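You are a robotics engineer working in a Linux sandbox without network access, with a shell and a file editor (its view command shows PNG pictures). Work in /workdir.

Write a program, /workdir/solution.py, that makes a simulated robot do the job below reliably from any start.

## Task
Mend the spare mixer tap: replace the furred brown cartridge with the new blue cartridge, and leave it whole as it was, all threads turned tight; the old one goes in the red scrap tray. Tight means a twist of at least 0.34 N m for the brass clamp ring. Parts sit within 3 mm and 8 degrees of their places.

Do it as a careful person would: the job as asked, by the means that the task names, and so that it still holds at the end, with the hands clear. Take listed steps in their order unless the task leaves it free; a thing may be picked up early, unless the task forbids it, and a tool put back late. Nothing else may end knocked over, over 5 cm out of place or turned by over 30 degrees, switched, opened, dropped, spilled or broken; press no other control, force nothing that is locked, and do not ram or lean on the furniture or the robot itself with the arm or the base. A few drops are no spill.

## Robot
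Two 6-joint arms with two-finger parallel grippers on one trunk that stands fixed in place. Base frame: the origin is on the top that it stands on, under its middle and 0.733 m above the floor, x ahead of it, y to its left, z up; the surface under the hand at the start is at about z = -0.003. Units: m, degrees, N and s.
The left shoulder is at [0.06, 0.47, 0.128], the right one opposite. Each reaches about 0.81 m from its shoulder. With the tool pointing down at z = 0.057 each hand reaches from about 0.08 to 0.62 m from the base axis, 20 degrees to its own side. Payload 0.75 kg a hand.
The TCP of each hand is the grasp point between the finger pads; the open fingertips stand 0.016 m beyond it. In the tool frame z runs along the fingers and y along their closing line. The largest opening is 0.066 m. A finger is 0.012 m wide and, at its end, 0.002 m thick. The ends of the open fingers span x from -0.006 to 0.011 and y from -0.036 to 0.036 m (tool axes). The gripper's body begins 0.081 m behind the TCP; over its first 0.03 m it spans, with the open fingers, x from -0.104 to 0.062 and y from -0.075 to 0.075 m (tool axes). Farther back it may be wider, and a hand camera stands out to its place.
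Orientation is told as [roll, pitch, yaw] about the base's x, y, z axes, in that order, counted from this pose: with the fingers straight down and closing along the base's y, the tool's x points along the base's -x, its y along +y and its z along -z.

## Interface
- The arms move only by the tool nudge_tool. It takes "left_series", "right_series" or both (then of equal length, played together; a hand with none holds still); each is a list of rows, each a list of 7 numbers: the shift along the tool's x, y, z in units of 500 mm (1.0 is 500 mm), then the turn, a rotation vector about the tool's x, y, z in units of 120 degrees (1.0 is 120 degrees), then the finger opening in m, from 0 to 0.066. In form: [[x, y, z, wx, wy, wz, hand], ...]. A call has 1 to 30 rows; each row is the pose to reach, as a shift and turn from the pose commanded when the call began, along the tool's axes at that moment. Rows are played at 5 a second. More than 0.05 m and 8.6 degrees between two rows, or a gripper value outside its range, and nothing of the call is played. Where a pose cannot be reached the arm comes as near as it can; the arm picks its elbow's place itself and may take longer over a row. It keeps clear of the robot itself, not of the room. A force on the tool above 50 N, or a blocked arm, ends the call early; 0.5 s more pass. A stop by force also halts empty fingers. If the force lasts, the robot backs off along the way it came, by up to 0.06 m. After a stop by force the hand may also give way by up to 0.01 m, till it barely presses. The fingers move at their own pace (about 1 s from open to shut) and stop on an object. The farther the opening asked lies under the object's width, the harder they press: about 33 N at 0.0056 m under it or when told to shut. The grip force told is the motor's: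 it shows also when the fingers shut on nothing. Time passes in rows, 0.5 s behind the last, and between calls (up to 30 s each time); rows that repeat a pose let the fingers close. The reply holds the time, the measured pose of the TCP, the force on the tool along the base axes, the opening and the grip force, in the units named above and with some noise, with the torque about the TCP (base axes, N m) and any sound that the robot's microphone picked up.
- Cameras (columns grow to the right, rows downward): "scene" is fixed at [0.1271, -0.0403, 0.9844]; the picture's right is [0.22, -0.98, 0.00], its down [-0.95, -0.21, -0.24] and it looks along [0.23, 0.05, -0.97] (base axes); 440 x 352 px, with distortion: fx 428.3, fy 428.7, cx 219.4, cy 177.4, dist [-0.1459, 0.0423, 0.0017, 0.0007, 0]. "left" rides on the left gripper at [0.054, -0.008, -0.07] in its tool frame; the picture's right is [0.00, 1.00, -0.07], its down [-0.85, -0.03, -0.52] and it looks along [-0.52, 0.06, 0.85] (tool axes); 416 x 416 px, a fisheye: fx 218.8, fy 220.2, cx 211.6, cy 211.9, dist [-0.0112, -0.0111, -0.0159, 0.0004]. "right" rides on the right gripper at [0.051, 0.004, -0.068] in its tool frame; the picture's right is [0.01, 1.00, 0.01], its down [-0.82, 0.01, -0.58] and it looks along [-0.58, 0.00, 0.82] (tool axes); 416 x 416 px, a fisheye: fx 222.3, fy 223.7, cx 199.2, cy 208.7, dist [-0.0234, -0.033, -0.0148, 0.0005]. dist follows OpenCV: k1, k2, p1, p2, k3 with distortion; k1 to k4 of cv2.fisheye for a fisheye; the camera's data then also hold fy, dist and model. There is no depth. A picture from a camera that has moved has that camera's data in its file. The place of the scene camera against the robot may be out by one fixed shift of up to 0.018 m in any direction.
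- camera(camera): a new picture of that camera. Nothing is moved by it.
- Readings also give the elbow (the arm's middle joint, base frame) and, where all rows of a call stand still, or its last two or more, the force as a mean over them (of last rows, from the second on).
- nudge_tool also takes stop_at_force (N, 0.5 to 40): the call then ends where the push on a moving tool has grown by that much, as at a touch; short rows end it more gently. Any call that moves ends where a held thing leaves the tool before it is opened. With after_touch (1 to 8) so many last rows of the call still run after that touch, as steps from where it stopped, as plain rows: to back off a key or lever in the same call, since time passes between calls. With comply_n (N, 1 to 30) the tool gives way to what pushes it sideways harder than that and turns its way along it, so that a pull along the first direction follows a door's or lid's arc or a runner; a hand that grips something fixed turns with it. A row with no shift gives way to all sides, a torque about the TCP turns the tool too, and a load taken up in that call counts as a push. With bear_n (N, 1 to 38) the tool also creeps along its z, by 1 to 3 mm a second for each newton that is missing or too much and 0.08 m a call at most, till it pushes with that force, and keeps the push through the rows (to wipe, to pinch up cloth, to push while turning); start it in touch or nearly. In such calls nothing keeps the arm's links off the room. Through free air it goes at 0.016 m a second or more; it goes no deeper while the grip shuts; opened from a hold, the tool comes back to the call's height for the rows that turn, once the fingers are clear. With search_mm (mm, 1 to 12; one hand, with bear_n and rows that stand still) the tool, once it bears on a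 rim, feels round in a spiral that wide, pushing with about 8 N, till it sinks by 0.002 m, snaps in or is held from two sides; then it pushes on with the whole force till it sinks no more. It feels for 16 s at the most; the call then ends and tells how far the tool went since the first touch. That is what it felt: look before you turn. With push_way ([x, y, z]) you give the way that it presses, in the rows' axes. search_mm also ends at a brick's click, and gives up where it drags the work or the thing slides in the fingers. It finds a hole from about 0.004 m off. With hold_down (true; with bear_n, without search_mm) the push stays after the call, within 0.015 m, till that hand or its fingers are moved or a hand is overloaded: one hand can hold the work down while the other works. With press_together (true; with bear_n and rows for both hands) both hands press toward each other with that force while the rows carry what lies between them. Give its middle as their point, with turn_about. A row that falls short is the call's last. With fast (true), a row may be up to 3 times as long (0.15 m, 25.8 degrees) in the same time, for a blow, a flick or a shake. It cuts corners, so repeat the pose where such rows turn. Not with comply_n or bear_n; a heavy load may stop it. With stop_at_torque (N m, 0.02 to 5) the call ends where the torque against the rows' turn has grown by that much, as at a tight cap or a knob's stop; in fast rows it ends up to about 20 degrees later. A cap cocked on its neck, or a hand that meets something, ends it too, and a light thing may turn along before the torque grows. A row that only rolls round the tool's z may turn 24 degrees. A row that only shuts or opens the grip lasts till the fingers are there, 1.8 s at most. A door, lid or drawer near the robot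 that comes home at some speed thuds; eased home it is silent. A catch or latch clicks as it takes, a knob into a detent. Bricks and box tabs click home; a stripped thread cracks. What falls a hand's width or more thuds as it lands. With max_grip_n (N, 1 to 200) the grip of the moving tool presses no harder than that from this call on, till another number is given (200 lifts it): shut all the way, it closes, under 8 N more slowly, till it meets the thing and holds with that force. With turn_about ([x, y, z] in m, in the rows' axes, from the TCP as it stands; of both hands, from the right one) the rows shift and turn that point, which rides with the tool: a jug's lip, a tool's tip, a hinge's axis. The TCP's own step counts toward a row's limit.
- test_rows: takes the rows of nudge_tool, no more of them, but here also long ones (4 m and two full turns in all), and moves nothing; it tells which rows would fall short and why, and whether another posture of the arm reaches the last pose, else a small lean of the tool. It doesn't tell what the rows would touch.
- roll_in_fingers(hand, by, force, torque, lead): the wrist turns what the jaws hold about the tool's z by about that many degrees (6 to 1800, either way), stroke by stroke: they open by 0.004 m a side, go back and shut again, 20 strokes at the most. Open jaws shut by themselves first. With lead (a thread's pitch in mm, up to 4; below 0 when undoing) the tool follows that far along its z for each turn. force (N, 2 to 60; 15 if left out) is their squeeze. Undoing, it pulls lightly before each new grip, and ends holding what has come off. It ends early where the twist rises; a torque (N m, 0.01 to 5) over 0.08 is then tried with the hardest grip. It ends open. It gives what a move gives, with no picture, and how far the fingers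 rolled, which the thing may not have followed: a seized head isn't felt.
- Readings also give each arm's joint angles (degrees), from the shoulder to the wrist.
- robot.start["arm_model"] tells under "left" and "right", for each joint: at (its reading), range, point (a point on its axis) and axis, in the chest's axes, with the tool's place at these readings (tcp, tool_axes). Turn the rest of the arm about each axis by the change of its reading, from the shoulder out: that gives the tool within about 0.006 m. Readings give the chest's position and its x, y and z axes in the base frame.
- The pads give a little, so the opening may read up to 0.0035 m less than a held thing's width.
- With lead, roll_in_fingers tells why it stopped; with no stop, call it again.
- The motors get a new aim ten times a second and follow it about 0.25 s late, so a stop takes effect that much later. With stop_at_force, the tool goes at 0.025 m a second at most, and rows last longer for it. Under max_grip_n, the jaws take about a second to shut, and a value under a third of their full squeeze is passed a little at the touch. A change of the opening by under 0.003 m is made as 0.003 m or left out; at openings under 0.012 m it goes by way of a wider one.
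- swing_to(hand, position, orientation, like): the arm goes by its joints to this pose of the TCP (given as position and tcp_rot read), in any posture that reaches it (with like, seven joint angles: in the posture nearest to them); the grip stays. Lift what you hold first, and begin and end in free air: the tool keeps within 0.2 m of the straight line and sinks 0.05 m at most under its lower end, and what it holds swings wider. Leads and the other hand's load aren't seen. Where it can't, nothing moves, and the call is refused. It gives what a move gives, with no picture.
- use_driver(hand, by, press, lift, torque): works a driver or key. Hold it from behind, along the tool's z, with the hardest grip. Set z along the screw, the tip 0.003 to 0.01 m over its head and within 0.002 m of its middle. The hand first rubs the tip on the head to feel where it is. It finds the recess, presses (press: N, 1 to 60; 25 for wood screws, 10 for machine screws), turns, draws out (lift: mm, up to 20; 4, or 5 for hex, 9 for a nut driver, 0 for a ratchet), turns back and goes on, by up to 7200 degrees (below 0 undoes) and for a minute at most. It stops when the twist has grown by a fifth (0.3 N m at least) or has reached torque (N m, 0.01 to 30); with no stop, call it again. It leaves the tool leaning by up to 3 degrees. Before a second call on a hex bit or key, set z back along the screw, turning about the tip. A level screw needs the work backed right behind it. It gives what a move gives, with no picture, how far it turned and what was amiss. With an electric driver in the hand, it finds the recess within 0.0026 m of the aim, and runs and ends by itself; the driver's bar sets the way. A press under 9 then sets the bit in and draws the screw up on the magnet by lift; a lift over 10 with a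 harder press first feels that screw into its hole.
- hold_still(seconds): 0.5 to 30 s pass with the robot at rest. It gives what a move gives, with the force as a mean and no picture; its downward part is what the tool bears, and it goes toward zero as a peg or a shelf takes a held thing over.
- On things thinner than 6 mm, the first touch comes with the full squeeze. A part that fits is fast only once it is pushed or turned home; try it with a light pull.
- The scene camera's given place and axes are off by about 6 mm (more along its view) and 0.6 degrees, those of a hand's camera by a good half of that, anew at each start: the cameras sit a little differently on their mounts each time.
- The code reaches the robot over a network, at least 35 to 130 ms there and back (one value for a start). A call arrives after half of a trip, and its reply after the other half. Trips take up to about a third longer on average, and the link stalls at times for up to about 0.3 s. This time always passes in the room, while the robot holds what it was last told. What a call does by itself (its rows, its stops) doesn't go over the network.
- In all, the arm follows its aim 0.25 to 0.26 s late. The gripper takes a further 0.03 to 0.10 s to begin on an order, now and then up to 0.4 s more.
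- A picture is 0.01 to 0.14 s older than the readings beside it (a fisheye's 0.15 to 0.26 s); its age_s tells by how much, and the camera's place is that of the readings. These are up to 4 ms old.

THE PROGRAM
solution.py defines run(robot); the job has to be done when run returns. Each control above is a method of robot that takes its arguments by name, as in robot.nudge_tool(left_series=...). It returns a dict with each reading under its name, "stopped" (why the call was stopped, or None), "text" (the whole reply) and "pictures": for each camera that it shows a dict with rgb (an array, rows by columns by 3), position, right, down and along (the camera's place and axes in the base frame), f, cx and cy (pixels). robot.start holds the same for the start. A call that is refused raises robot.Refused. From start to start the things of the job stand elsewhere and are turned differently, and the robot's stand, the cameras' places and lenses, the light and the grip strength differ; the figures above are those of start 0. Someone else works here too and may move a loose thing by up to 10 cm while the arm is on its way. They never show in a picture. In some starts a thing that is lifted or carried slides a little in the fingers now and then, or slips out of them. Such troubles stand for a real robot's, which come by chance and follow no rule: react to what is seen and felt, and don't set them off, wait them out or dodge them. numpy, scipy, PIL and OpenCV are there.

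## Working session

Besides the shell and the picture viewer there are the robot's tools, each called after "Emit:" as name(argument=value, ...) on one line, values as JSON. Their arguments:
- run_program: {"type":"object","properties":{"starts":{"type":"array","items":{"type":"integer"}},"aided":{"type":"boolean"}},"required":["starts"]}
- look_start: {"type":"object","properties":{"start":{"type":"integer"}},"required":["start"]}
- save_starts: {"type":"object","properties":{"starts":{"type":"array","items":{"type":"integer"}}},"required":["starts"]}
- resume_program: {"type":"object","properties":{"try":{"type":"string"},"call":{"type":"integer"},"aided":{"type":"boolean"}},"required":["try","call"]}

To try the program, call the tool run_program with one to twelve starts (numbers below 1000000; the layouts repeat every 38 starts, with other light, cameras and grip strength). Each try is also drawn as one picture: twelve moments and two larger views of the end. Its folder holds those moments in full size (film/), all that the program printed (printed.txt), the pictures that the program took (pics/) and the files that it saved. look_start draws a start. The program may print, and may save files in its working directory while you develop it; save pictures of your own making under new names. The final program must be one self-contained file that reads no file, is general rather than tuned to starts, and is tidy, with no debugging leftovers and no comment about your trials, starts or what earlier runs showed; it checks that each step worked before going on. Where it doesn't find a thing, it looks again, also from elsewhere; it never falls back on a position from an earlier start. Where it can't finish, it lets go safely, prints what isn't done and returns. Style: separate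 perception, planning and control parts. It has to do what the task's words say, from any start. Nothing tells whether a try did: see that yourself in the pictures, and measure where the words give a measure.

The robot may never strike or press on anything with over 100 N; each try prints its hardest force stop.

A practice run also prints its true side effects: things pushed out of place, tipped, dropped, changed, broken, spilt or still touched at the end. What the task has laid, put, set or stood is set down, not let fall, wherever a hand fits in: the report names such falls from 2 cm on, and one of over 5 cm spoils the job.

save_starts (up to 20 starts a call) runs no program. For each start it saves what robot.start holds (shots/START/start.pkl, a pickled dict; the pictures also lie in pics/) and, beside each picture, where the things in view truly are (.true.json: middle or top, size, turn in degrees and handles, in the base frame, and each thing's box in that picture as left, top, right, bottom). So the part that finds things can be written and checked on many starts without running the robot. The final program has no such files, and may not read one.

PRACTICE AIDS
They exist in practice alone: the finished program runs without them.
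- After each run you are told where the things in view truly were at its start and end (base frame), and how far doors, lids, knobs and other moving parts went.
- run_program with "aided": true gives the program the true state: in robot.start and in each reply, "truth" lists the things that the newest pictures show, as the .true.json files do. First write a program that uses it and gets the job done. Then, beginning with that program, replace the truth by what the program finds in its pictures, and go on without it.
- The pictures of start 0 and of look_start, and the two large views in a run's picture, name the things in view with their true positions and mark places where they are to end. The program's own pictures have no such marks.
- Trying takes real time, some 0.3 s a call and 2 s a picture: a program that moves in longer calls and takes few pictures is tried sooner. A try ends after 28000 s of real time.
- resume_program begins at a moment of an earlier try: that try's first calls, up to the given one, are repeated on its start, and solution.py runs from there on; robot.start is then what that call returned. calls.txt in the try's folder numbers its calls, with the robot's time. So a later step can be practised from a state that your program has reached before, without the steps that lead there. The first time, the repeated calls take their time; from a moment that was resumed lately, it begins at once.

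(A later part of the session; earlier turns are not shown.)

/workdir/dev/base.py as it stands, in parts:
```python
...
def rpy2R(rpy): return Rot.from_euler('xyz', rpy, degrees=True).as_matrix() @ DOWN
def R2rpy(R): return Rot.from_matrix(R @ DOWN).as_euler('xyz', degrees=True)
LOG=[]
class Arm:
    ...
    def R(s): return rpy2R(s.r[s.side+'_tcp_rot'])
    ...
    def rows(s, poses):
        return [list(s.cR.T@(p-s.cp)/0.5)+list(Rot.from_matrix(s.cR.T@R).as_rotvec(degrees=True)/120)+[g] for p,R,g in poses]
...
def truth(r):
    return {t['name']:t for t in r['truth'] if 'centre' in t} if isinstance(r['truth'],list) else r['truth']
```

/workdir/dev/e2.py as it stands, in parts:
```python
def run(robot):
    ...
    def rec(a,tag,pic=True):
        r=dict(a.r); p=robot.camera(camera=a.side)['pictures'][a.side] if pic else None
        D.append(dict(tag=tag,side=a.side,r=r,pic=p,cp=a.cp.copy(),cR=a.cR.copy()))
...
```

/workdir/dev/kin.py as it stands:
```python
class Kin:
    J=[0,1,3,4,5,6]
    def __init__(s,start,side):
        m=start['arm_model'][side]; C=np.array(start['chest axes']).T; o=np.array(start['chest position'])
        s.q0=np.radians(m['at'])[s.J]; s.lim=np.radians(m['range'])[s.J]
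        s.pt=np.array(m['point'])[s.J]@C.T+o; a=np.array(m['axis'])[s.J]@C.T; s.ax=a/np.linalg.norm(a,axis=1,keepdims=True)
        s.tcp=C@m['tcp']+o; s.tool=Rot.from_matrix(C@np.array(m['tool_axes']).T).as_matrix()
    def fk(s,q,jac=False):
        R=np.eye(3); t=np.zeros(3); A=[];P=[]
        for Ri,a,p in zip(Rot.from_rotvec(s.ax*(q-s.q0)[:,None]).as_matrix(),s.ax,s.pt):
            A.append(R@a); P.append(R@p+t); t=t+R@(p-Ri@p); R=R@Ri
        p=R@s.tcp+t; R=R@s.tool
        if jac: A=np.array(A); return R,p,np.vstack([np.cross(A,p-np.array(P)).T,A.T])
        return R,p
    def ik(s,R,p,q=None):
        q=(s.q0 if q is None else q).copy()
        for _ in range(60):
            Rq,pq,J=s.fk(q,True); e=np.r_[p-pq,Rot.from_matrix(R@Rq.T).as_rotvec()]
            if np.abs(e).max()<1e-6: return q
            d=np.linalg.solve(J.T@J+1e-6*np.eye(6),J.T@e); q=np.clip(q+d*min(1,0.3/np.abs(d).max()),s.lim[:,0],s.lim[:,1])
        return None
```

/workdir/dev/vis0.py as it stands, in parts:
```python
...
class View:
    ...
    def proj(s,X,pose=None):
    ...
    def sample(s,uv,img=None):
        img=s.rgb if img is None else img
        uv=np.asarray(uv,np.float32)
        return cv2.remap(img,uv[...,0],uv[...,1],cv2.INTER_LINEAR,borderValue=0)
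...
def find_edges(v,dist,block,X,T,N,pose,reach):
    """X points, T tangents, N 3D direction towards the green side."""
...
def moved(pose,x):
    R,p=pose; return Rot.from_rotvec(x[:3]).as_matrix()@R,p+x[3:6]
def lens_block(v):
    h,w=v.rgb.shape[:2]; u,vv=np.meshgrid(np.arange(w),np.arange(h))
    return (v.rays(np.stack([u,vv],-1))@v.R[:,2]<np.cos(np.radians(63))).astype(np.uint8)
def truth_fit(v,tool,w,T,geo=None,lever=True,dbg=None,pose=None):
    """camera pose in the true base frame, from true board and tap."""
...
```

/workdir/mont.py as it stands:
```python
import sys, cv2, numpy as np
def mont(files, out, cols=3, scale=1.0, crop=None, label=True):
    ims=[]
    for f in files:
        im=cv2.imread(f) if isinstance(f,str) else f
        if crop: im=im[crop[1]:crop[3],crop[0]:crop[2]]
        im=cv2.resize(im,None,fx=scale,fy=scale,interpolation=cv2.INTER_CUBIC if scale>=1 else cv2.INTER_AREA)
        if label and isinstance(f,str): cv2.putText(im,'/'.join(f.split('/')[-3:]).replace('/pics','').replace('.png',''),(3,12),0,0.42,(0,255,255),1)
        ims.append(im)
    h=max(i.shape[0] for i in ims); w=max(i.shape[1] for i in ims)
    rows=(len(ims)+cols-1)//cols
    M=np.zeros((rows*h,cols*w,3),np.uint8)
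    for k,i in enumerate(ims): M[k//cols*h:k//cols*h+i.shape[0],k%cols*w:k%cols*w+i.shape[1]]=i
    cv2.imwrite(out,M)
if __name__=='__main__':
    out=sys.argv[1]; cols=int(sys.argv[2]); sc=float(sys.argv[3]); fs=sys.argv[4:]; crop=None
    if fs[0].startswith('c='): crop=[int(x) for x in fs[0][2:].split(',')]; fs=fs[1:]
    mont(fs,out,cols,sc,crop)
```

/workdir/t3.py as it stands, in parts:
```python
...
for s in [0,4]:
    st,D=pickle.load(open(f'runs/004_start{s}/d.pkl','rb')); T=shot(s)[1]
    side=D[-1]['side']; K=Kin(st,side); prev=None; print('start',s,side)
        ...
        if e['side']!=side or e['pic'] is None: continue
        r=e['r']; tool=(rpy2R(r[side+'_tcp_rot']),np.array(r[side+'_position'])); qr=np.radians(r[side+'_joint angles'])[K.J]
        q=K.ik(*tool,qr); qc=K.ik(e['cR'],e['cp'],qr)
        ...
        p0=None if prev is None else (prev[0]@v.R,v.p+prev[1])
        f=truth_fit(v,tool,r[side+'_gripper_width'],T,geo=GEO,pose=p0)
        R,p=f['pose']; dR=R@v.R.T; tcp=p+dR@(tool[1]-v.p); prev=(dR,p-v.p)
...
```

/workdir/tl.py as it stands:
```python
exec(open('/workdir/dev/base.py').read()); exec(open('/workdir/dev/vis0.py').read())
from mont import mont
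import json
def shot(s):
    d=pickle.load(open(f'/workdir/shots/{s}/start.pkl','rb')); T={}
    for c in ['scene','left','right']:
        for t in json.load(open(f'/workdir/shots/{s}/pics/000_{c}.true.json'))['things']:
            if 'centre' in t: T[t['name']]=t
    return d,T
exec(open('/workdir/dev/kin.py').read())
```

```bash
cd /workdir; cat >> dev/vis0.py <<'E'
def finger_dist(v):
    return (cv2.GaussianBlur(v.rgb.max(-1),(0,0),0.7)).astype(np.float32)
def finger_points(F,w):
    """F[2 fingers,3 lines,2 ends,3]; y is measured outward from the pad."""
    X=[];T=[];N=[]
    for i,sg in enumerate((-1,1)):
        for l,(n,lo,hi,inn) in enumerate(((24,0.05,1,(-1,0,-0.3)),(8,0.2,0.8,(0,0,-1)),(24,0.05,1,(1,0,0)))):
            a,b=F[i,l]*[1,sg,1]+[0,sg*w/2,0]; t=np.linspace(lo,hi,n)[:,None]
            X.append(a+t*(b-a)); T.append(np.tile((b-a)/np.linalg.norm(b-a),(n,1))); N.append(np.tile(inn,(n,1)))
    return np.vstack(X),np.vstack(T),np.vstack(N).astype(float)
def finger_fit(v,cam,w,F):
    I=finger_dist(v); blk=lens_block(v).astype(np.float32)
    X,Tn,N=finger_points(F,w)
    ins=np.array([[0.004,sg*(w/2+0.002),z] for sg in(-1,1) for z in(0,-0.004,-0.008,-0.012)])
    dark=np.median(v.sample(v.proj(ins,cam)[None],I))
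    dist=np.clip((I-dark)/(0.5*dark+10),0,9).astype(np.float32); x=np.zeros(7)
    for reach in (20,10,5,3):
        ok,uv,n=find_edges(v,dist,blk,X,Tn,N,moved(cam,x),reach)
        r=least_squares(lambda x:np.r_[((v.proj(X[ok],moved(cam,x))-uv[ok])*n[ok]).sum(1)+x[6],x[:3]/0.005*reach/3,x[3:6]/0.004*0.3,x[6]*reach],x,loss='soft_l1',f_scale=reach/10,x_scale=[0.005]*3+[0.001]*3+[0.3]); x=r.x
    return x,ok,uv,n,np.median(np.abs(r.fun[:ok.sum()]))
E
cat > t4.py <<'E'
from tl import *
import scipy.sparse as sp
obs=[]; cams={}
def add(s,c,pic,r):
    v=View(pic); R,p=rpy2R(r[c+'_tcp_rot']),np.array(r[c+'_position'])
    if (s,c) not in cams: cams[s,c]=(R.T@v.R,R.T@(v.p-p))
    obs.append(((s,c),v,r[c+'_gripper_width']))
for s in range(40):
    d,T=shot(s)
    for c in ['left','right']: add(s,c,d['pictures'][c],d)
for s in [0,2,4,6,9,10]:
    st,D=pickle.load(open(f'runs/004_start{s}/d.pkl','rb'))
    for e in D:
        if e['tag']=='finger': add(s,e['side'],e['pic'],e['r'])
print([o[2] for o in obs[80:92]])
F=np.array([[[[0.008,0.002,0.016],[0.013,0.013,-0.016]],[[0.008,0,0.016],[-0.003,0,0.016]],[[-0.003,0,0.016],[-0.009,0,-0.016]]]]*2,float)
keys=list(cams)
for it in range(4):
    E=[finger_fit(v,cams[k],w,F) for k,v,w in obs]
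    x0=np.r_[F.ravel(),np.concatenate([E[i][0] for i in range(80)])]
    F0=F.copy()
    def res(x):
        Fx=x[:36].reshape(F.shape); C=x[36:].reshape(-1,7); out=[]
        X0=finger_points(Fx,0)[0]; sg=np.repeat([-1,1],56)
        for (k,v,w),(xx,ok,uv,n,m) in zip(obs,E):
            c=C[keys.index(k)]; X=X0+np.outer(sg,[0,w/2,0]); e=((v.proj(X[ok],moved(cams[k],c))-uv[ok])*n[ok]).sum(1)+c[6]
            out.append(np.sign(e)*np.sqrt(np.log1p((e/0.4)**2))*0.4/0.3)
        return np.r_[np.concatenate(out),(C/([0.005]*3+[0.0025]*3+[0.3])).ravel(),(x[:36]-F0.ravel())/0.002]
    n=len(res(x0)); S=sp.lil_matrix((n,len(x0)),dtype=int); S[:,:36]=1; i=0
    for (k,v,w),e in zip(obs,E):
        j=36+7*keys.index(k); m=e[1].sum(); S[i:i+m,j:j+7]=1; i+=m
    for j in range(560): S[i+j,36+j]=1
    from scipy.optimize._numdiff import approx_derivative
    x=x0.copy()
    for _ in range(4):
        J=approx_derivative(res,x,method='2-point',abs_step=1e-7,sparsity=S).toarray(); r=res(x); x=x-np.linalg.solve(J.T@J,J.T@r)
    F=x[:36].reshape(F.shape); C=x[36:].reshape(-1,7)
    for i in range(2):
        for l in (0,2):
            a,b=F[i,l].copy(); F[i,l]=[a+(b-a)*(z-a[2])/(b[2]-a[2]) for z in (F[i,1,:,2].mean(),-0.016)]
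        a,b=F[i,1].copy(); F[i,1]=[a+(b-a)*(z-a[0])/(b[0]-a[0]) for z in (F[i,0,0,0],F[i,2,0,0])]
    print(it,(res(x)**2).mean(),np.mean([e[1].sum() for e in E]),np.median([e[4] for e in E]))
print((F*1000).round(2).reshape(6,6)); print(C.mean(0),C.std(0))
np.save('v/F.npy',F); pickle.dump({k:moved(cams[k],C[i]) for i,k in enumerate(keys)},open('v/cams.pkl','wb'))
for k in [(0,'left'),(4,'right')]:
    print(k,C[keys.index(k)]*1000); 
    for o in obs:
        if o[0]==k: print('   ',o[2],finger_fit(o[1],cams[k],o[2],F)[0]*1000)
E
time python3 t4.py
```

```text
[0.0659, 0.0399, 0.0149, 0.0659, 0.0399, 0.0149, 0.0659, 0.0401, 0.015, 0.0659, 0.0401, 0.015]
0 0.747975305995178 100.03448275862068 0.19131074959561692
1 0.4869488401699996 100.64655172413794 0.08712304285804216
2 0.4745954456680319 100.68103448275862 0.08682202193197378
3 0.46795589656915043 100.45689655172414 0.08644491308907164
[[  9.66   2.63  14.78  15.8   15.86 -16.  ]
 [  9.66   0.68  14.9    0.2    0.57  14.72]
 [  0.2    0.58  14.78 -11.06   3.6  -16.  ]
 [  9.99   0.81  14.99  16.29  14.32 -16.  ]
 [  9.99  -0.37  15.29   0.38  -0.59  14.75]
 [  0.38  -0.56  14.99 -10.99   2.72 -16.  ]]
[ 0.0008  0.0001 -0.0016  0.0004  0.0002  0.0001 -0.0035] [0.0043 0.0038 0.0068 0.003  0.002  0.0049 0.4852]
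(0, 'left') [ -0.3314   0.4995  -3.8023   1.246    1.5385   0.2433 211.2224]
    0.0659 [  0.0566   0.2763  -2.9756   1.2961   1.612    0.2003 200.4287]
    0.0659 [ -0.061    0.0524  -3.6183   1.2784   1.5602   0.267  231.9895]
    0.0399 [  0.126    0.4157  -4.3509   1.2881   1.5355   0.0602 150.8712]
    0.0149 [-0.0523  0.2456  0.0063  1.8666  1.7354 -1.001  13.4913]
(4, 'right') [  6.8407   4.492    0.2681  -2.7213  -1.2327   3.9603 216.3938]
    0.066 [  3.8888   3.2229  -0.3581  -2.6615  -1.4915   4.0019 257.4091]
    0.066 [  5.5749   1.9416  -0.8234  -2.5426  -1.3841   4.066  212.3124]
    0.04 [  6.2088   2.8656   0.026   -2.5453  -1.2728   3.7498 133.4671]
    0.015 [ 4.557   3.6393 -0.5763 -2.4513 -1.4241  3.4261 79.8249]
real	0m26.591s
user	0m26.678s
sys	0m2.309s
```

```bash
cd /workdir; python3 - <<'E'
s=open('dev/vis0.py').read()
s=s.replace("""    ins=np.array([[0.004,sg*(w/2+0.002),z] for sg in(-1,1) for z in(0,-0.004,-0.008,-0.012)])
    dark=np.median(v.sample(v.proj(ins,cam)[None],I))
    dist=np.clip((I-dark)/(0.5*dark+10),0,9).astype(np.float32); x=np.zeros(7)
    for reach in (20,10,5,3):""","""    g=np.arange(-0.009,0.0091,0.001); O=np.stack(np.meshgrid(g,g,g),-1).reshape(-1,3)
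    L=np.log(cv2.GaussianBlur(I,(0,0),1.0)+10)
    uv=v.proj(X,cam); t=v.proj(X+1e-4*Tn,cam)-uv; t/=np.linalg.norm(t,axis=1,keepdims=True); n=np.stack([-t[:,1],t[:,0]],1); n*=-np.sign(((v.proj(X+1e-4*N,cam)-uv)*n).sum(1))[:,None]
    U=v.proj(X[None,::2]-O[:,None],cam); sc=np.clip(v.sample(U+2.5*n[::2],L)-v.sample(U-2.5*n[::2],L),-0.3,0.7).mean(1)
    x=np.r_[0,0,0,O[np.argmax(sc)],0]
    dark=np.percentile(v.sample((v.proj(X,moved(cam,x))-4*n)[None],I),70)
    dist=np.clip((I-dark)/(0.4*dark+8),0,9).astype(np.float32)
    for reach in (5,3):""")
open('dev/vis0.py','w').write(s)
s=open('t4.py').read()
s=s.replace("F=np.array([[[[0.008,0.002,0.016],[0.013,0.013,-0.016]],[[0.008,0,0.016],[-0.003,0,0.016]],[[-0.003,0,0.016],[-0.009,0,-0.016]]]]*2,float)","F=np.load('v/F.npy'); F[:]=F.mean(0)")
s=s.replace("(x[:36]-F0.ravel())/0.002]","(x[:36]-F0.ravel())/0.004,(x[:18]-x[18:36])/0.00002]")
open('t4.py','w').write(s)
E
python3 t4.py
cat > t5.py <<'E'
from tl import *
GEO=[0.0564,-0.0972,0.082,0.008]; cams=pickle.load(open('v/cams.pkl','rb'))
for s in [0,2,4,6,9,10]:
    st,D=pickle.load(open(f'runs/004_start{s}/d.pkl','rb')); T=shot(s)[1]
    side=D[-1]['side']; prev=None; O=[]
    for e in D:
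        if e['side']!=side or e['pic'] is None or e['tag'] not in('finger','roll'): continue
        r=e['r']; tool=(rpy2R(r[side+'_tcp_rot']),np.array(r[side+'_position'])); v=View(e['pic']); 
        f=truth_fit(v,tool,r[side+'_gripper_width'],T,geo=GEO,pose=None if prev is None else (prev[0]@v.R,v.p+prev[1]))
        R,p=f['pose']; prev=(R@v.R.T,p-v.p)
        if e['tag']=='roll': O.append((tool,f['pose']))
    def res(x):
        cR,cp=moved(cams[s,side],np.r_[x[:2],0,x[2:4],0]); out=[]
        for (tR,tp),(R,p) in O:
            TR=R@cR.T; Tp=p-TR@cp
            out.append(np.r_[Rot.from_matrix(TR@tR.T).as_rotvec(degrees=True)*[3,3,0.3],(Tp-tp)*1000])
        out=np.array(out); return (out-out.mean(0)).ravel()
    r=least_squares(res,np.zeros(4),x_scale=0.001)
    print(s,side,'rot',np.degrees(r.x[:2]).round(2),'xy',(r.x[2:]*1000).round(2),'sd',r.fun.reshape(-1,6).std(0).round(2))
E
python3 t5.py
```

```text
[0.0659, 0.0399, 0.0149, 0.0659, 0.0399, 0.0149, 0.0659, 0.0401, 0.015, 0.0659, 0.0401, 0.015]
0 0.3182970069793265 108.5603448275862 0.0880991188040089
1 0.3167586208030016 108.63793103448276 0.08264162731809338
2 0.31581042439628176 108.59482758620689 0.08385354502386602
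3 0.3145128418390178 108.5603448275862 0.08318195864687322
[[  9.98   2.    15.79  16.35  15.79 -16.  ]
 [  9.98   0.06  16.21   0.21  -0.13  15.76]
 [  0.21  -0.05  15.79 -11.32   3.2  -16.  ]
 [  9.97   1.99  15.79  16.38  15.8  -16.  ]
 [  9.97   0.06  16.21   0.21  -0.14  15.76]
 [  0.21  -0.06  15.79 -11.32   3.21 -16.  ]]
[-0.0014  0.0001  0.0001  0.0003  0.0006  0.0001 -0.0021] [0.0041 0.0035 0.0048 0.003  0.002  0.0039 0.1295]
(0, 'left') [-2.9401 -0.1195 -2.0855  1.383   1.9764  1.398  -2.725 ]
    0.0659 [-1.4164 -0.3281 -0.848   1.4238  2.1574  1.4077 54.5527]
    0.0659 [-1.1641 -0.5574 -1.0195  1.4189  2.1674  1.442  62.0415]
    0.0399 [-1.1651  0.1289 -1.3066  1.3559  2.15    1.4368 33.7881]
    0.0149 [  -1.0162   -0.0142    0.6733    1.8479    2.2384    0.341  -124.0933]
(4, 'right') [  4.0287   3.4418   1.6329  -2.5595  -0.8419   5.1441 -17.7382]
    0.066 [ 1.5071  1.3791  0.9    -2.4615 -1.0718  5.241  79.3864]
    0.066 [ 1.8675  1.0216 -0.0755 -2.4047 -1.1041  5.2786 55.4752]
    0.04 [ 2.2953  1.9605  0.4985 -2.4646 -1.0231  5.1886 25.6089]
    0.015 [ 1.5979  2.8634 -0.3501 -2.6871 -1.124   5.5937 -1.3731]
0 left rot [ 0.09 -0.22] xy [-0.56  0.43] sd [0.22 0.73 0.03 0.85 0.26 0.48]
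2 left rot [ 0.   -0.48] xy [0.66 0.31] sd [0.45 1.1  0.07 1.12 0.57 1.02]
4 right rot [ 0.06 -0.19] xy [-0.63  0.67] sd [0.35 0.3  0.11 0.39 0.3  0.67]
6 left rot [ 0.1 -0.5] xy [0.53 0.77] sd [0.65 0.42 0.05 0.71 0.82 0.83]
9 left rot [ 0.15 -0.31] xy [-0.22  0.82] sd [0.31 0.82 0.02 0.79 0.52 0.88]
10 right rot [ 0.19 -0.32] xy [0.05 1.32] sd [0.61 1.54 0.08 1.88 0.8  0.98]
```

```bash
cd /workdir; cat > plot.py <<'E'
import cv2, numpy as np
def plot(series,w=400,h=300,title='',lines=True):
    im=np.full((h,w,3),255,np.uint8); X=np.concatenate([s[0] for s in series]); Y=np.concatenate([s[1] for s in series])
    x0,x1,y0,y1=X.min(),X.max()+1e-9,Y.min(),Y.max()+1e-9; cols=[(200,0,0),(0,0,220),(0,150,0),(0,140,255),(160,0,160),(120,120,0),(0,0,0)]
    f=lambda x,y:np.stack([40+(x-x0)/(x1-x0)*(w-50),h-20-(y-y0)/(y1-y0)*(h-40)],-1).round().astype(np.int32)
    for k,(x,y) in enumerate(series):
        P=f(np.array(x),np.array(y))
        if lines: cv2.polylines(im,[P],False,cols[k%7],1,cv2.LINE_AA)
        for p in P: cv2.circle(im,tuple(p),2,cols[k%7],-1)
    for t,p in((f'{y1:.3g}',(0,24)),(f'{y0:.3g}',(0,h-20)),(f'{x0:.3g}',(36,h-4)),(f'{x1:.3g}',(w-45,h-4)),(title,(60,12))): cv2.putText(im,t,p,0,0.4,(0,0,0),1)
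    return im
E
cat > t6.py <<'E'
from tl import *
from plot import plot
ims=[]; AL=[]
for s in [0,2,4,6,9,10]:
    st,D=pickle.load(open(f'runs/004_start{s}/d.pkl','rb')); side=D[-1]['side']; K=Kin(st,side); Q=[]
    for e in D:
        if e['side']!=side: continue
        r=e['r']; tool=(rpy2R(r[side+'_tcp_rot']),np.array(r[side+'_position'])); qr=np.radians(r[side+'_joint angles'])[K.J]
        q=K.ik(*tool,qr); qc=K.ik(e['cR'],e['cp'],qr); J=K.fk(q,True)[2]
        Q.append(np.r_[np.degrees(q),np.degrees(qc),J.T@np.r_[r[side+'_contact_force'],r[side+'_ft_torque']],e['cp']*1000,tool[1]*1000])
    Q=np.array(Q); AL.append(Q)
    if s in (0,4):
        S=Q[-120:]
        for j in (0,1,2,4): ims.append(plot([(S[k*40:k*40+40,6+j],S[k*40:k*40+40,j]) for k in range(3)],title=f'start {s} joint {j}: q vs cmd'))
for j in range(6): ims.append(plot([(Q[:,6+j]-Q[:,j],Q[:,12+j]) for Q in AL],title=f'joint {j} tau vs cmd-q',lines=False))
S=AL[0][-120:]
for k in (0,2): ims.append(plot([(np.arange(120),S[:,18+k]),(np.arange(120),S[:,21+k])],title='xyz'[k]))
mont(ims,'v/a.png',4,1)
E
python3 t6.py
```

```text
(no output)
```

View /workdir/v/a.png

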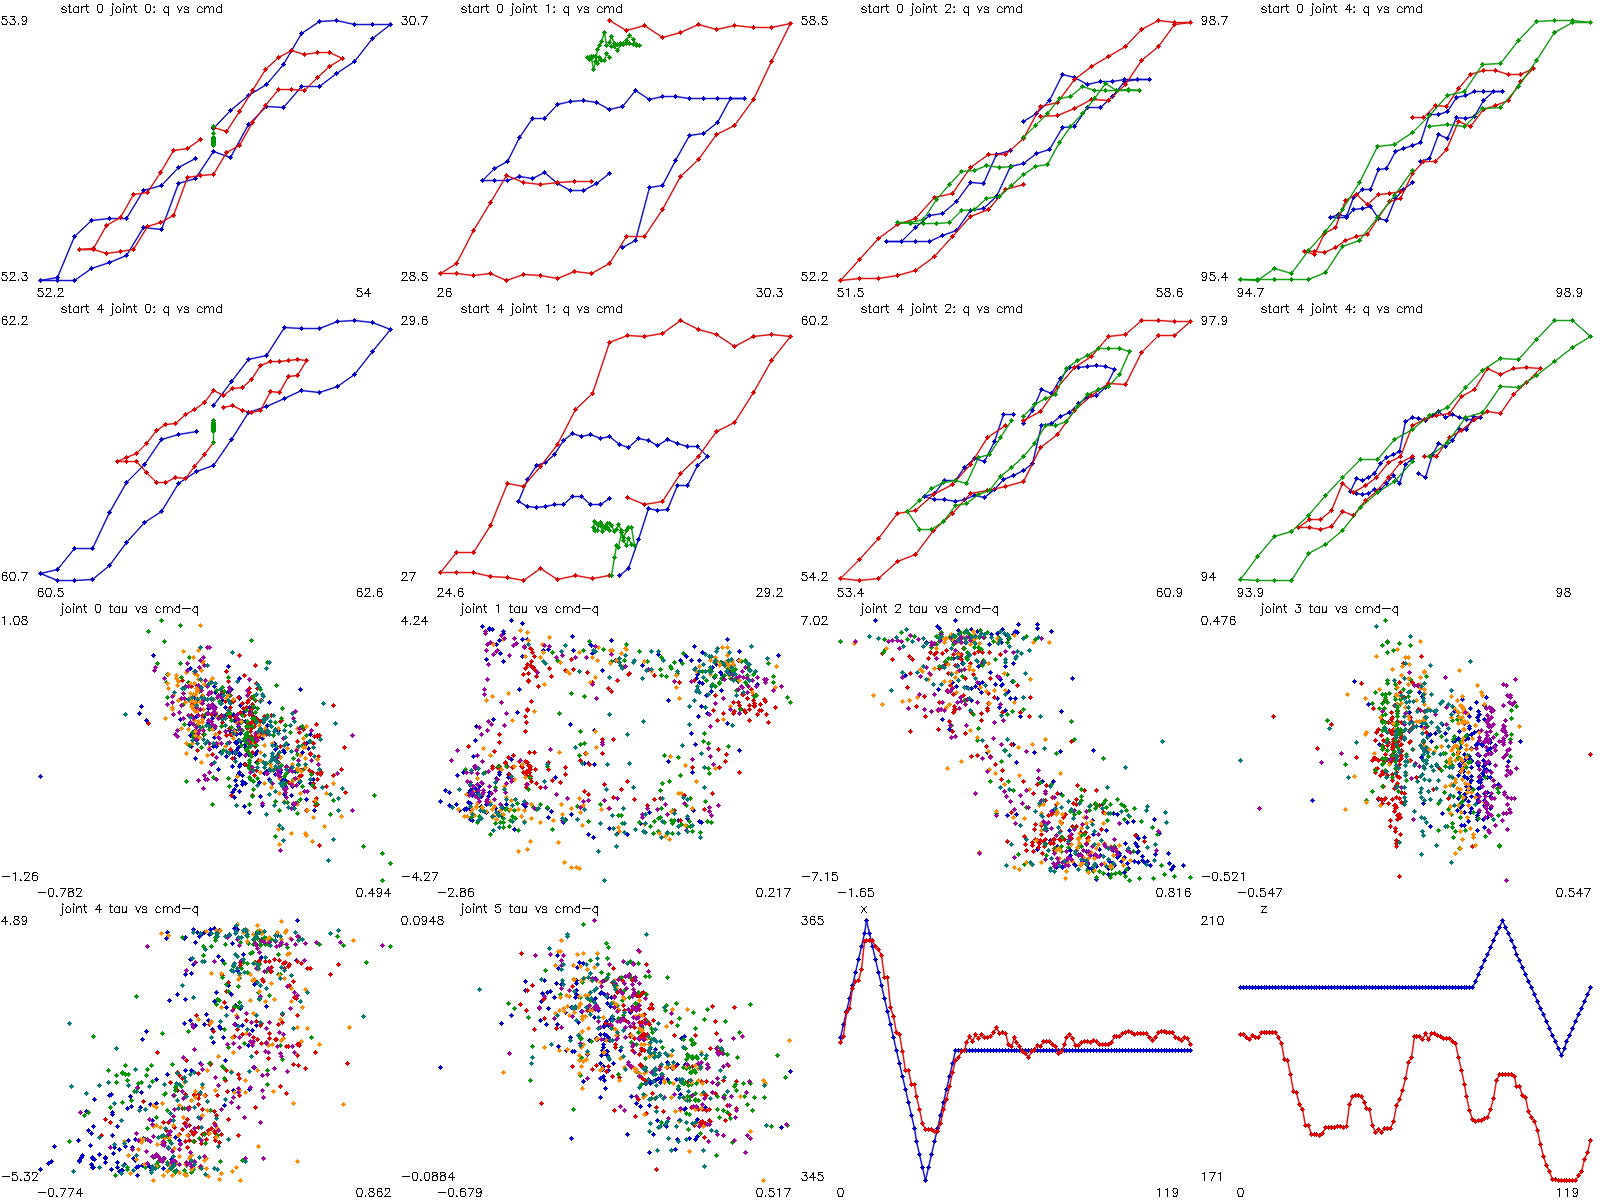

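```bash
cd /workdir; cat > dev/ctl0.py <<'E'
FING=np.array([[[[9.98,2.0,15.8],[16.36,15.8,-16]],[[9.98,0.06,16.2],[0.21,-0.13,15.76]],[[0.21,-0.05,15.8],[-11.32,3.2,-16]]]]*2)/1000
GEO=[0.0564,-0.0972,0.082,0.008]
class Hand:
    def __init__(s,robot,side,start=None):
        start=start or robot.start
        s.robot=robot; s.side=side; s.K=Kin(start,side); s.sg=1 if side=='left' else -1
        s.take(start); s.qc=s.q.copy(); s.g=0.066
        s.lo=np.radians([-0.2,-2.2,-0.9,-0.2,-0.35,-0.3]); s.hi=np.radians([0.15,-0.2,0.1,0.2,0.3,0.3])
        v=View(start['pictures'][side]); s.cam0=(s.rR.T@v.R,s.rR.T@(v.p-s.rp)); s.cam=s.cam0
        s.dR=np.eye(3); s.dp=np.zeros(3)
    def __getstate__(s): return {k:v for k,v in s.__dict__.items() if k not in('robot','K')}
    def take(s,r):
        k=s.side; s.r=r; s.rR=rpy2R(r[k+'_tcp_rot']); s.rp=np.array(r[k+'_position']); s.w=r[k+'_gripper_width']
        qr=np.radians(r[k+'_joint angles'])[Kin.J]; q=s.K.ik(s.rR,s.rp,qr); s.q=qr if q is None else q
    @property
    def R(s): return s.dR@s.rR
    @property
    def p(s): return s.rp+s.dp
    def show(s,tag=''):
        r=s.r;k=s.side
        extra=[l for l in r['text'].split('\n') if not l.startswith(('left_','right_','chest','time')) and 'joints allow' not in l]
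        print(f"{tag} p={(s.p*1000).round(1)} rot={R2rpy(s.R).round(1)} off={np.degrees(s.qc-s.q).round(1)} F={r[k+'_contact_force']} T={r[k+'_ft_torque']} w={s.w} gf={r[k+'_grip_force']}",r['stopped'] or '',extra or '')
    def swing(s,p,R):
        p=np.array(p,float)-s.dp; R=s.dR.T@R; q=s.K.ik(R,p,s.q); s.qc=q+(s.lo+s.hi)/2; R,p=s.K.fk(s.qc)
        s.take(s.robot.swing_to(hand=s.side,position=p.tolist(),orientation=R2rpy(R).tolist(),like=np.insert(np.degrees(s.qc),2,0).tolist()))
    def play(s,Q,G=None,**kw):
        G=[s.g]*len(Q) if G is None else G
        for i in range(0,len(Q),30):
            R0,p0=s.K.fk(s.qc); rows=[]
            for q,g in zip(Q[i:i+30],G[i:i+30]):
                R,p=s.K.fk(q); rows.append([*(R0.T@(p-p0)/0.5).tolist(),*(Rot.from_matrix(R0.T@R).as_rotvec(degrees=True)/120).tolist(),float(g)])
            s.take(s.robot.nudge_tool(**{s.side+'_series':rows},**kw)); s.qc=q.copy(); s.g=g
            if s.r['stopped']: s.show('STOPPED'); break
    def grip(s,g,**kw): s.play([s.qc],[g],**kw)
    def follow(s,path,g=None,learn=True,**kw):
        off=s.qc-s.q; last=s.q.copy(); q0=s.q.copy(); Q=[]; way=np.zeros(6); thr=np.radians([0.015,0.25,0.03,0.04,0.04,0.15])
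        for q in path:
            d=q-last; m=np.abs(d)>thr; off=np.where(m,np.where(d>0,s.hi,s.lo),off); last=np.where(m,q,last); way=np.where(m,np.sign(d),way)
            Q.append(last+off)
        s.play(Q,None if g is None else [g]*len(Q),**kw)
        if learn:
            off=s.qc-s.q; mv=np.abs(s.q-q0)>np.radians([0.03,0.2,0.2,0.12,0.15,0.2])
            s.hi=np.where((way>0)&mv,off,np.maximum(s.hi,off)); s.lo=np.where((way<0)&mv,off,np.minimum(s.lo,off))
    def solve(s,R,p,q,lock):
        q=q.copy(); W=np.array([1,1,1,0.03,0.03,0.03])
        if not lock: return s.K.ik(R,p,q)
        for _ in range(5):
            Rq,pq,J=s.K.fk(q,True); e=np.r_[p-pq,Rot.from_matrix(R@Rq.T).as_rotvec()]; J[:,1]=0
            q+=np.linalg.lstsq(J*W[:,None],e*W,rcond=None)[0]
        return q
    def move(s,p=None,R=None,g=None,step=0.025,**kw):
        p=s.rp if p is None else np.array(p,float)-s.dp; R=s.rR if R is None else s.dR.T@R
        rv=Rot.from_matrix(R@s.rR.T).as_rotvec(); n=int(max(1,np.ceil(np.linalg.norm(p-s.rp)/step),np.ceil(np.degrees(np.linalg.norm(rv))/5.5)))
        qe=s.K.ik(R,p,s.q); lock=abs(qe[1]-s.q[1])<np.radians(0.6) and np.linalg.norm(p-s.rp)<0.04
        path=[]; q=s.q
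        for k in range(1,n+1):
            q=s.solve(Rot.from_rotvec(rv*k/n).as_matrix()@s.rR,s.rp+(p-s.rp)*k/n,q,lock); path.append(q)
        s.follow(path,g,**kw)
    def goto(s,p,R,tol=0.0004,n=8,verbose=False,**kw):
        E=[]
        for i in range(n):
            s.move(p,R,**kw); e=np.array(p)-s.p; a=np.degrees(Rot.from_matrix(R@s.R.T).magnitude()); E.append(f'{(e*1000).round(1)}/{a:.1f}')
            if np.linalg.norm(e*[1,1,0.5])<tol and a<0.8: break
        if verbose: print('goto',*E)
    def pic(s,tag,cam=None):
        cam=cam or s.side; r=s.robot.camera(camera=cam); s.truth=truth(r)
        LOG.append(dict(tag=tag,side=cam,r=s.r,pic=r['pictures'][cam],truth=s.truth,cam=s.cam,tool=(s.R,s.p)))
        return View(r['pictures'][cam])
    def calibrate(s):
        v=s.pic('cal'); x=finger_fit(v,s.cam0,s.w,FING); s.cam=moved(s.cam0,x[0])
    def locate(s,T,tag='loc',lever=True):
        v=s.pic(tag); pose=(s.R@s.cam[0],s.p+s.R@s.cam[1]); v.R,v.p=pose
        f=truth_fit(v,(s.R,s.p),s.w,T,geo=GEO,lever=lever); R,p=f['pose']
        TR=R@s.cam[0].T; Tp=p-TR@s.cam[1]; s.dR=TR@s.rR.T; s.dp=Tp-s.rp; LOG[-1]['tool']=(s.R,s.p)
        print(tag,'locate',int(f['n'][0]),int(f['n'][1]),round(f['mad'],2),Rot.from_matrix(s.dR).as_rotvec(degrees=True).round(1),(s.dp*1000).round(1))
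        return f
    def tr(s,*names):
        for n,t in s.truth.items():
            if any(k in n for k in names): print('   ',n,t['centre'],t['size'],t['yaw'],t['tilt'],t['foot_top_z'])
def save(*H):
    pickle.dump([h.__getstate__() for h in H],open('state.pkl','wb')); pickle.dump(LOG,open('log.pkl','wb'))
E
cat > dev/e3.py <<'E'
def run(robot):
    T=truth(robot.start); c=np.array(T['chrome cover']['centre']); c[2]=0
    L=Hand(robot,'left'); Rr=Hand(robot,'right')
    try:
        Rr.swing([0.30,-0.16,0.22],rpy2R([0,-10,60])); Rr.calibrate()
        R=rpy2R([0,0,5])
        L.swing([0.30,0.22,0.25],R); L.calibrate(); L.locate(T)
        L.goto(c+[0,0,0.2],R,verbose=True); L.locate(T)
        L.goto(c+[0,0,0.185],R,verbose=True); L.locate(T)
        L.goto(c+[0,0,0.148],R,verbose=True,step=0.01); L.locate(T)
        L.goto(c+[0,0,0.148],R,verbose=True); L.show('at')
        L.grip(0.0); L.show('grip'); L.locate(T); L.tr('lever')
        q0=L.qc.copy(); R0,p0=L.K.fk(q0)
        for k in range(1,13):
            L.play([L.K.ik(R0,p0+[0,0,0.004*k],q0)]); L.show(f'pull{k}')
        L.locate(T); L.tr('lever','spare','cover','cart'); Rr.pic('side'); 
    finally: save(L,Rr)
E
cat dev/base.py dev/vis0.py dev/kin.py dev/ctl0.py dev/e3.py > solution.py
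```

```text
(no output)
```

Emit:
run_program(starts=[0], aided=true)

```text
start 0: the program ran to its end; ended at 40 s after 51 calls; force stops 0; side effects: tap lever is still touched; picture: runs/005_start0/film.png
truly, at the start (base frame, m): new blue cartridge middle [0.331, 0.169, 0.041], turned -8.0 degrees; chrome cover middle [0.375, 0.047, 0.105], turned -85.0 degrees; tap lever middle [0.343, 0.045, 0.146], turned -85.0 degrees; red scrap tray top [0.425, -0.164, 0.011], turned 101.0 degrees; spare mixer tap middle [0.344, 0.045, 0.053], turned -85.0 degrees; red scrap tray middle [0.425, -0.164, 0.019], turned 101.0 degrees; mixer work board middle [0.345, 0.045, 0.002], turned -85.0 degrees; mixer tap leaflet middle [0.62, 0.137, 0.12], turned -82.0 degrees
truly, at the end (base frame, m): new blue cartridge middle [0.331, 0.169, 0.041], turned -8.0 degrees; chrome cover middle [0.375, 0.048, 0.105], turned -85.0 degrees; tap lever middle [0.343, 0.043, 0.206], turned -85.0 degrees; furred brown cartridge middle [0.375, 0.048, 0.113], turned -85.0 degrees; red scrap tray top [0.425, -0.164, 0.011], turned 101.0 degrees; spare mixer tap middle [0.344, 0.045, 0.053], turned -85.0 degrees; mixer work board middle [0.345, 0.045, 0.002], turned -85.0 degrees; red scrap tray middle [0.425, -0.164, 0.019], turned 101.0 degrees; mixer tap leaflet middle [0.62, 0.137, 0.12], turned -82.0 degrees
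] w=0.0659 gf=0.0  
grip p=[374.9  47.6 147.7] rot=[0.2 0.1 5.4] off=[ 0.1 -2.3 -0.3 -0.  -0.3 -0.1] F=[8.4, -12.3, 0.9] T=[0.17, 0.06, -0.04] w=0.0418 gf=32.9  
loc locate 104 49 0.1 [-0.9  0.9 -4.5] [-0.2 -0.1 -0.6]
    tap lever [0.343, 0.045, 0.146] [0.043, 0.107, 0.032] -85.0 0 [0.129, 0.162]
pull1 p=[374.4  47.5 151.6] rot=[0.3 0.2 5.7] off=[ 0.1 -2.1 -0.5 -0.  -0.2 -0.3] F=[-7.6, 10.5, -9.2] T=[-0.3, -0.27, -0.01] w=0.0418 gf=32.5  ['heard: pop']
pull2 p=[374.6  47.2 156.9] rot=[0.1 0.1 5.7] off=[ 0.1 -2.  -0.5 -0.  -0.2 -0.3] F=[-9.3, 12.7, -10.2] T=[-0.33, -0.28, 0.01] w=0.0418 gf=33.1  
pull3 p=[374.6  46.1 165. ] rot=[-0.4 -0.2  5.7] off=[-0.  -1.7 -0.2  0.  -0.1 -0.4] F=[-7.3, 10.9, -6.9] T=[-0.14, -0.09, 0.0] w=0.0418 gf=32.9  
pull4 p=[373.9  46.5 166.3] rot=[-0.2 -0.1  5.4] off=[-0.  -1.6 -1.   0.   0.3 -0.1] F=[-9.4, 13.0, -10.4] T=[-0.41, -0.21, -0.01] w=0.0418 gf=32.9  
pull5 p=[374.2  46.2 173.3] rot=[-0.5 -0.3  5.4] off=[-0.1 -1.4 -0.8  0.1  0.2 -0.1] F=[-12.1, 16.4, -10.9] T=[-0.4, -0.22, -0.07] w=0.0418 gf=33.1  
pull6 p=[374.2  46.5 181.9] rot=[-0.8 -0.4  5.3] off=[-0.  -1.1 -0.4  0.  -0.2  0. ] F=[-14.9, 20.5, -12.2] T=[-0.38, -0.18, 0.01] w=0.0418 gf=32.6  
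pull7 p=[374.2  46.3 190. ] rot=[-1.2 -0.6  5.4] off=[-0.  -0.8 -0.   0.  -0.3 -0.1] F=[-17.6, 24.0, -13.3] T=[-0.41, -0.15, 0.0] w=0.0418 gf=33.2  
pull8 p=[374.1  46.5 193.1] rot=[-1.2 -0.6  5.3] off=[-0.  -0.7 -0.5  0.   0.   0. ] F=[-18.1, 24.5, -13.0] T=[-0.39, -0.18, 0.0] w=0.0418 gf=32.8  
pull9 p=[374.6  46.  197.5] rot=[-1.2 -0.6  5.4] off=[-0.  -0.9  0.1  0.  -0.3 -0.1] F=[-18.3, 24.9, -12.9] T=[-0.36, -0.21, 0.0] w=0.0418 gf=33.1  
pull10 p=[374.2  46.4 200.5] rot=[-1.2 -0.6  5.3] off=[-0.  -0.6 -0.8  0.   0.2  0. ] F=[-19.1, 23.7, -13.5] T=[-0.39, -0.17, -0.03] w=0.0418 gf=32.6  
pull11 p=[374.8  45.9 205. ] rot=[-1.2 -0.6  5.4] off=[-0.  -0.9 -0.1  0.  -0.2 -0.1] F=[-18.7, 24.5, -14.5] T=[-0.4, -0.21, -0.01] w=0.0418 gf=33.0  
pull12 p=[374.7  46.1 209.2] rot=[-1.2 -0.6  5.4] off=[-0.  -0.8 -0.2  0.  -0.1 -0.1] F=[-19.1, 24.9, -14.1] T=[-0.42, -0.18, -0.02] w=0.0418 gf=33.4  
loc locate 112 94 0.1 [-1.   0.5 -5.1] [-0.   0.2 -0.2]
    new blue cartridge [0.331, 0.169, 0.041] [0.031, 0.031, 0.069] -8.0 0 [0.007, 0.075]
    chrome cover [0.375, 0.048, 0.105] [0.055, 0.055, 0.036] -85.0 0 [0.087, 0.123]
    tap lever [0.343, 0.043, 0.206] [0.043, 0.107, 0.032] -85.0 2 [0.189, 0.224]
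    spare mixer tap [0.344, 0.045, 0.053] [0.164, 0.174, 0.092] -85.0 0 [0.007, 0.099]
```

```bash
cd /workdir; head -n 9 runs/005_start0/printed.txt; cat > lv.py <<'E'
import sys,pickle,cv2,numpy as np
from mont import mont
# usage: lv.py run cols scale [c=crop] idx...
L=pickle.load(open(f'runs/{sys.argv[1]}/log.pkl','rb')); a=sys.argv[4:]; crop=None
if a and a[0].startswith('c='): crop=[int(x) for x in a[0][2:].split(',')]; a=a[1:]
idx=[int(i) for i in a] or range(len(L)); ims=[]; sc=float(sys.argv[3])
for i in idx:
    im=np.ascontiguousarray(L[i]['pic']['rgb'][...,::-1]).astype(np.uint8)
    if crop: im=im[crop[1]:crop[3],crop[0]:crop[2]]
    im=cv2.resize(im,None,fx=sc,fy=sc,interpolation=cv2.INTER_CUBIC if sc>=1 else cv2.INTER_AREA); cv2.putText(im,f"{i} {L[i]['tag']}",(3,14),0,0.5,(0,255,255),1); ims.append(im)
mont(ims,'v/a.png',int(sys.argv[2]),1)
E
python3 lv.py 005_start0 2 1.5 -5 -3 -2 -1
```

```text
loc locate 95 86 0.1 [-1.3  0.1 -4.8] [-2.7  0.8 -1.2]
goto [0.3 3.5 1.2]/0.3 [-0.2  2.3 14. ]/1.5 [ 0.3 -0.5  3.3]/0.5 [-0.  -0.9  0.6]/0.2 [-0.8 -0.  -1.3]/0.5 [-1.4  0.6 -0.6]/0.6 [-0.4 -0.4  1. ]/0.3 [ 1.2 -1.4 -1.1]/0.1
loc locate 120 100 0.12 [-1.1  0.6 -5.1] [ 0.2  0.2 -1.5]
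goto [-2.4  1.  -7.5]/1.6 [ 1.9 -3.9 -4.2]/0.5 [ 0.2  0.9 -2.6]/0.4 [-1.6  0.1  0.7]/0.2 [-0.7  0.4  1.8]/0.3 [ 0.5 -0.3  0.3]/0.3 [-0.4  0.  -0.2]/0.2
loc locate 118 88 0.12 [-1.1  0.5 -5. ] [-0.8  0.6  0.1]
goto [-0.1 -0.7 -1.3]/0.4 [-0.3 -0.5 -1.2]/0.5 [ 0.4  0.6 -1. ]/0.5 [-1.5  0.1 -0.9]/0.7 [-0.1  0.3 -0. ]/0.5
loc locate 102 42 0.12 [-0.9  0.8 -4.6] [ 0.1  0.1 -0.5]
goto [ 1.3  0.2 -0.4]/0.4 [0.4 0.  2. ]/0.2 [ 0.3 -0.5  3. ]/0.3 [ 0.4 -0.6  1.5]/0.2 [ 0.5  0.1 -0.8]/0.2 [-0.5 -0.9  0.1]/0.2 [ 0.2 -0.3  0.3]/0.4
at p=[374.8  47.3 147.7] rot=[0.1 0.1 5.4] off=[ 0.1 -2.2 -0.3 -0.1 -0.2 -0.1] F=[2.1, -1.7, -3.6] T=[-0.08, -0.11, -0.06] w=0.0659 gf=0.0  
```

View /workdir/v/a.png

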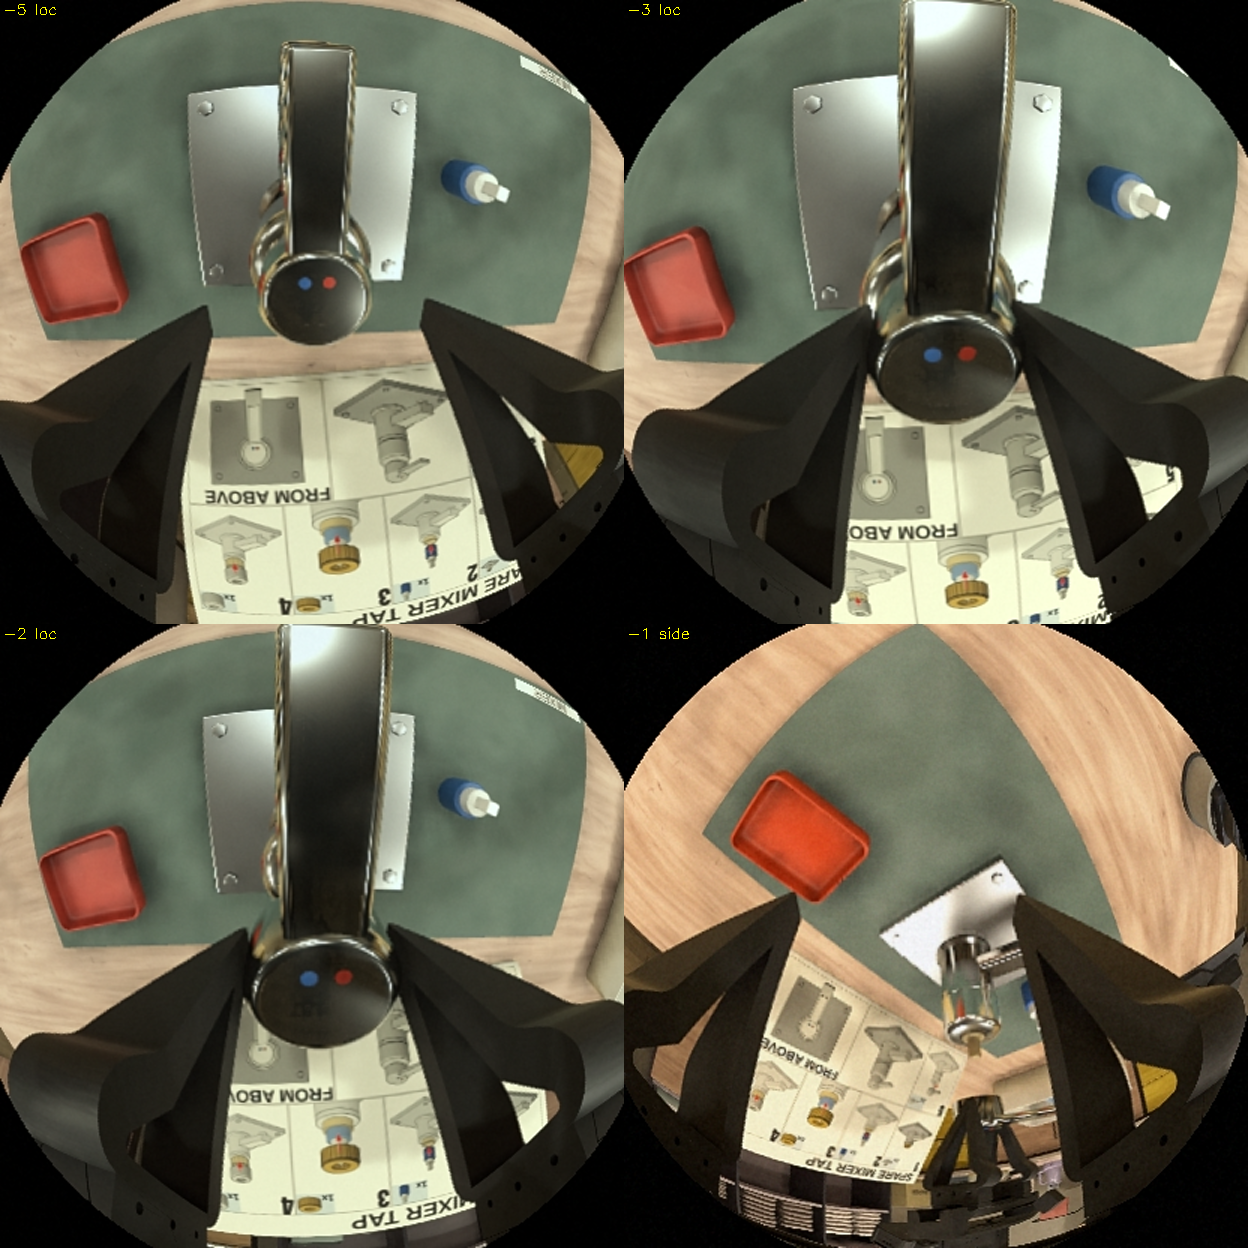

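```bash
cd /workdir; cat >> dev/ctl0.py <<'E'
import json
def restore(robot,run,s):
    st=pickle.load(open(f'/workdir/shots/{s}/start.pkl','rb')); H=[]; T={}
    for d in pickle.load(open(f'/workdir/runs/{run}/state.pkl','rb')):
        h=Hand(robot,d['side'],st); h.__dict__.update(d); H.append(h)
    for c in ['scene','left','right']:
        for t in json.load(open(f'/workdir/shots/{s}/pics/000_{c}.true.json'))['things']:
            if 'centre' in t: T[t['name']]=t
    return *H,T
def roll(h,deg,rate=20,g=None,**kw):
    n=int(np.ceil(abs(deg)/rate)); d=np.zeros(6); d[5]=np.radians(deg)*h.sg
    h.play([h.qc+d*k/n for k in range(1,n+1)],**kw)
def shift(h,d,n=1,**kw):
    R0,p0=h.K.fk(h.qc); h.play([h.K.ik(R0,p0+np.array(d)*k/n,h.qc) for k in range(1,n+1)],**kw)
E
cat > dev/e4.py <<'E'
def run(robot):
    L,Rr,T=restore(robot,'005_start0',0); c=np.array([0.375,0.0475,0]); R=rpy2R([0,0,5])
    try:
        a=np.array([0.32,0.28,0])
        L.move(a+[0,0,0.2],R); L.locate(T,lever=False)
        for k in range(6): L.play([L.qc]); print(L.rp*1000,end=' ')
        L.goto(a+[0,0,0.04],R,tol=0.003); 
        for k in range(8): shift(L,[0,0,-0.003]); print((L.p*1000).round(1),L.r['left_contact_force'][2],end=' ')
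        L.grip(0.066); L.move(a+[0,0,0.10],R); L.pic('down'); L.tr('lever')
        L.move(a+[0,0,0.19],R); L.goto(c+[0,0,0.18],R,tol=0.002); L.locate(T,lever=False); L.tr('cart','cover','ring')
        L.goto(c+[0,0,0.15],R,tol=0.001); L.locate(T,lever=False)
        L.goto(c+[0,0,0.108],R,tol=0.0007,step=0.01); L.locate(T,lever=False)
        L.grip(0.0); L.show('grip')
        for k in range(10): roll(L,2); L.show(f'roll{k}')
        L.pic('rolled'); L.tr('cover','spare','brown')
    finally: save(L,Rr)
E
cat dev/base.py dev/vis0.py dev/kin.py dev/ctl0.py dev/e4.py > solution.py
```

```text
(no output)
```

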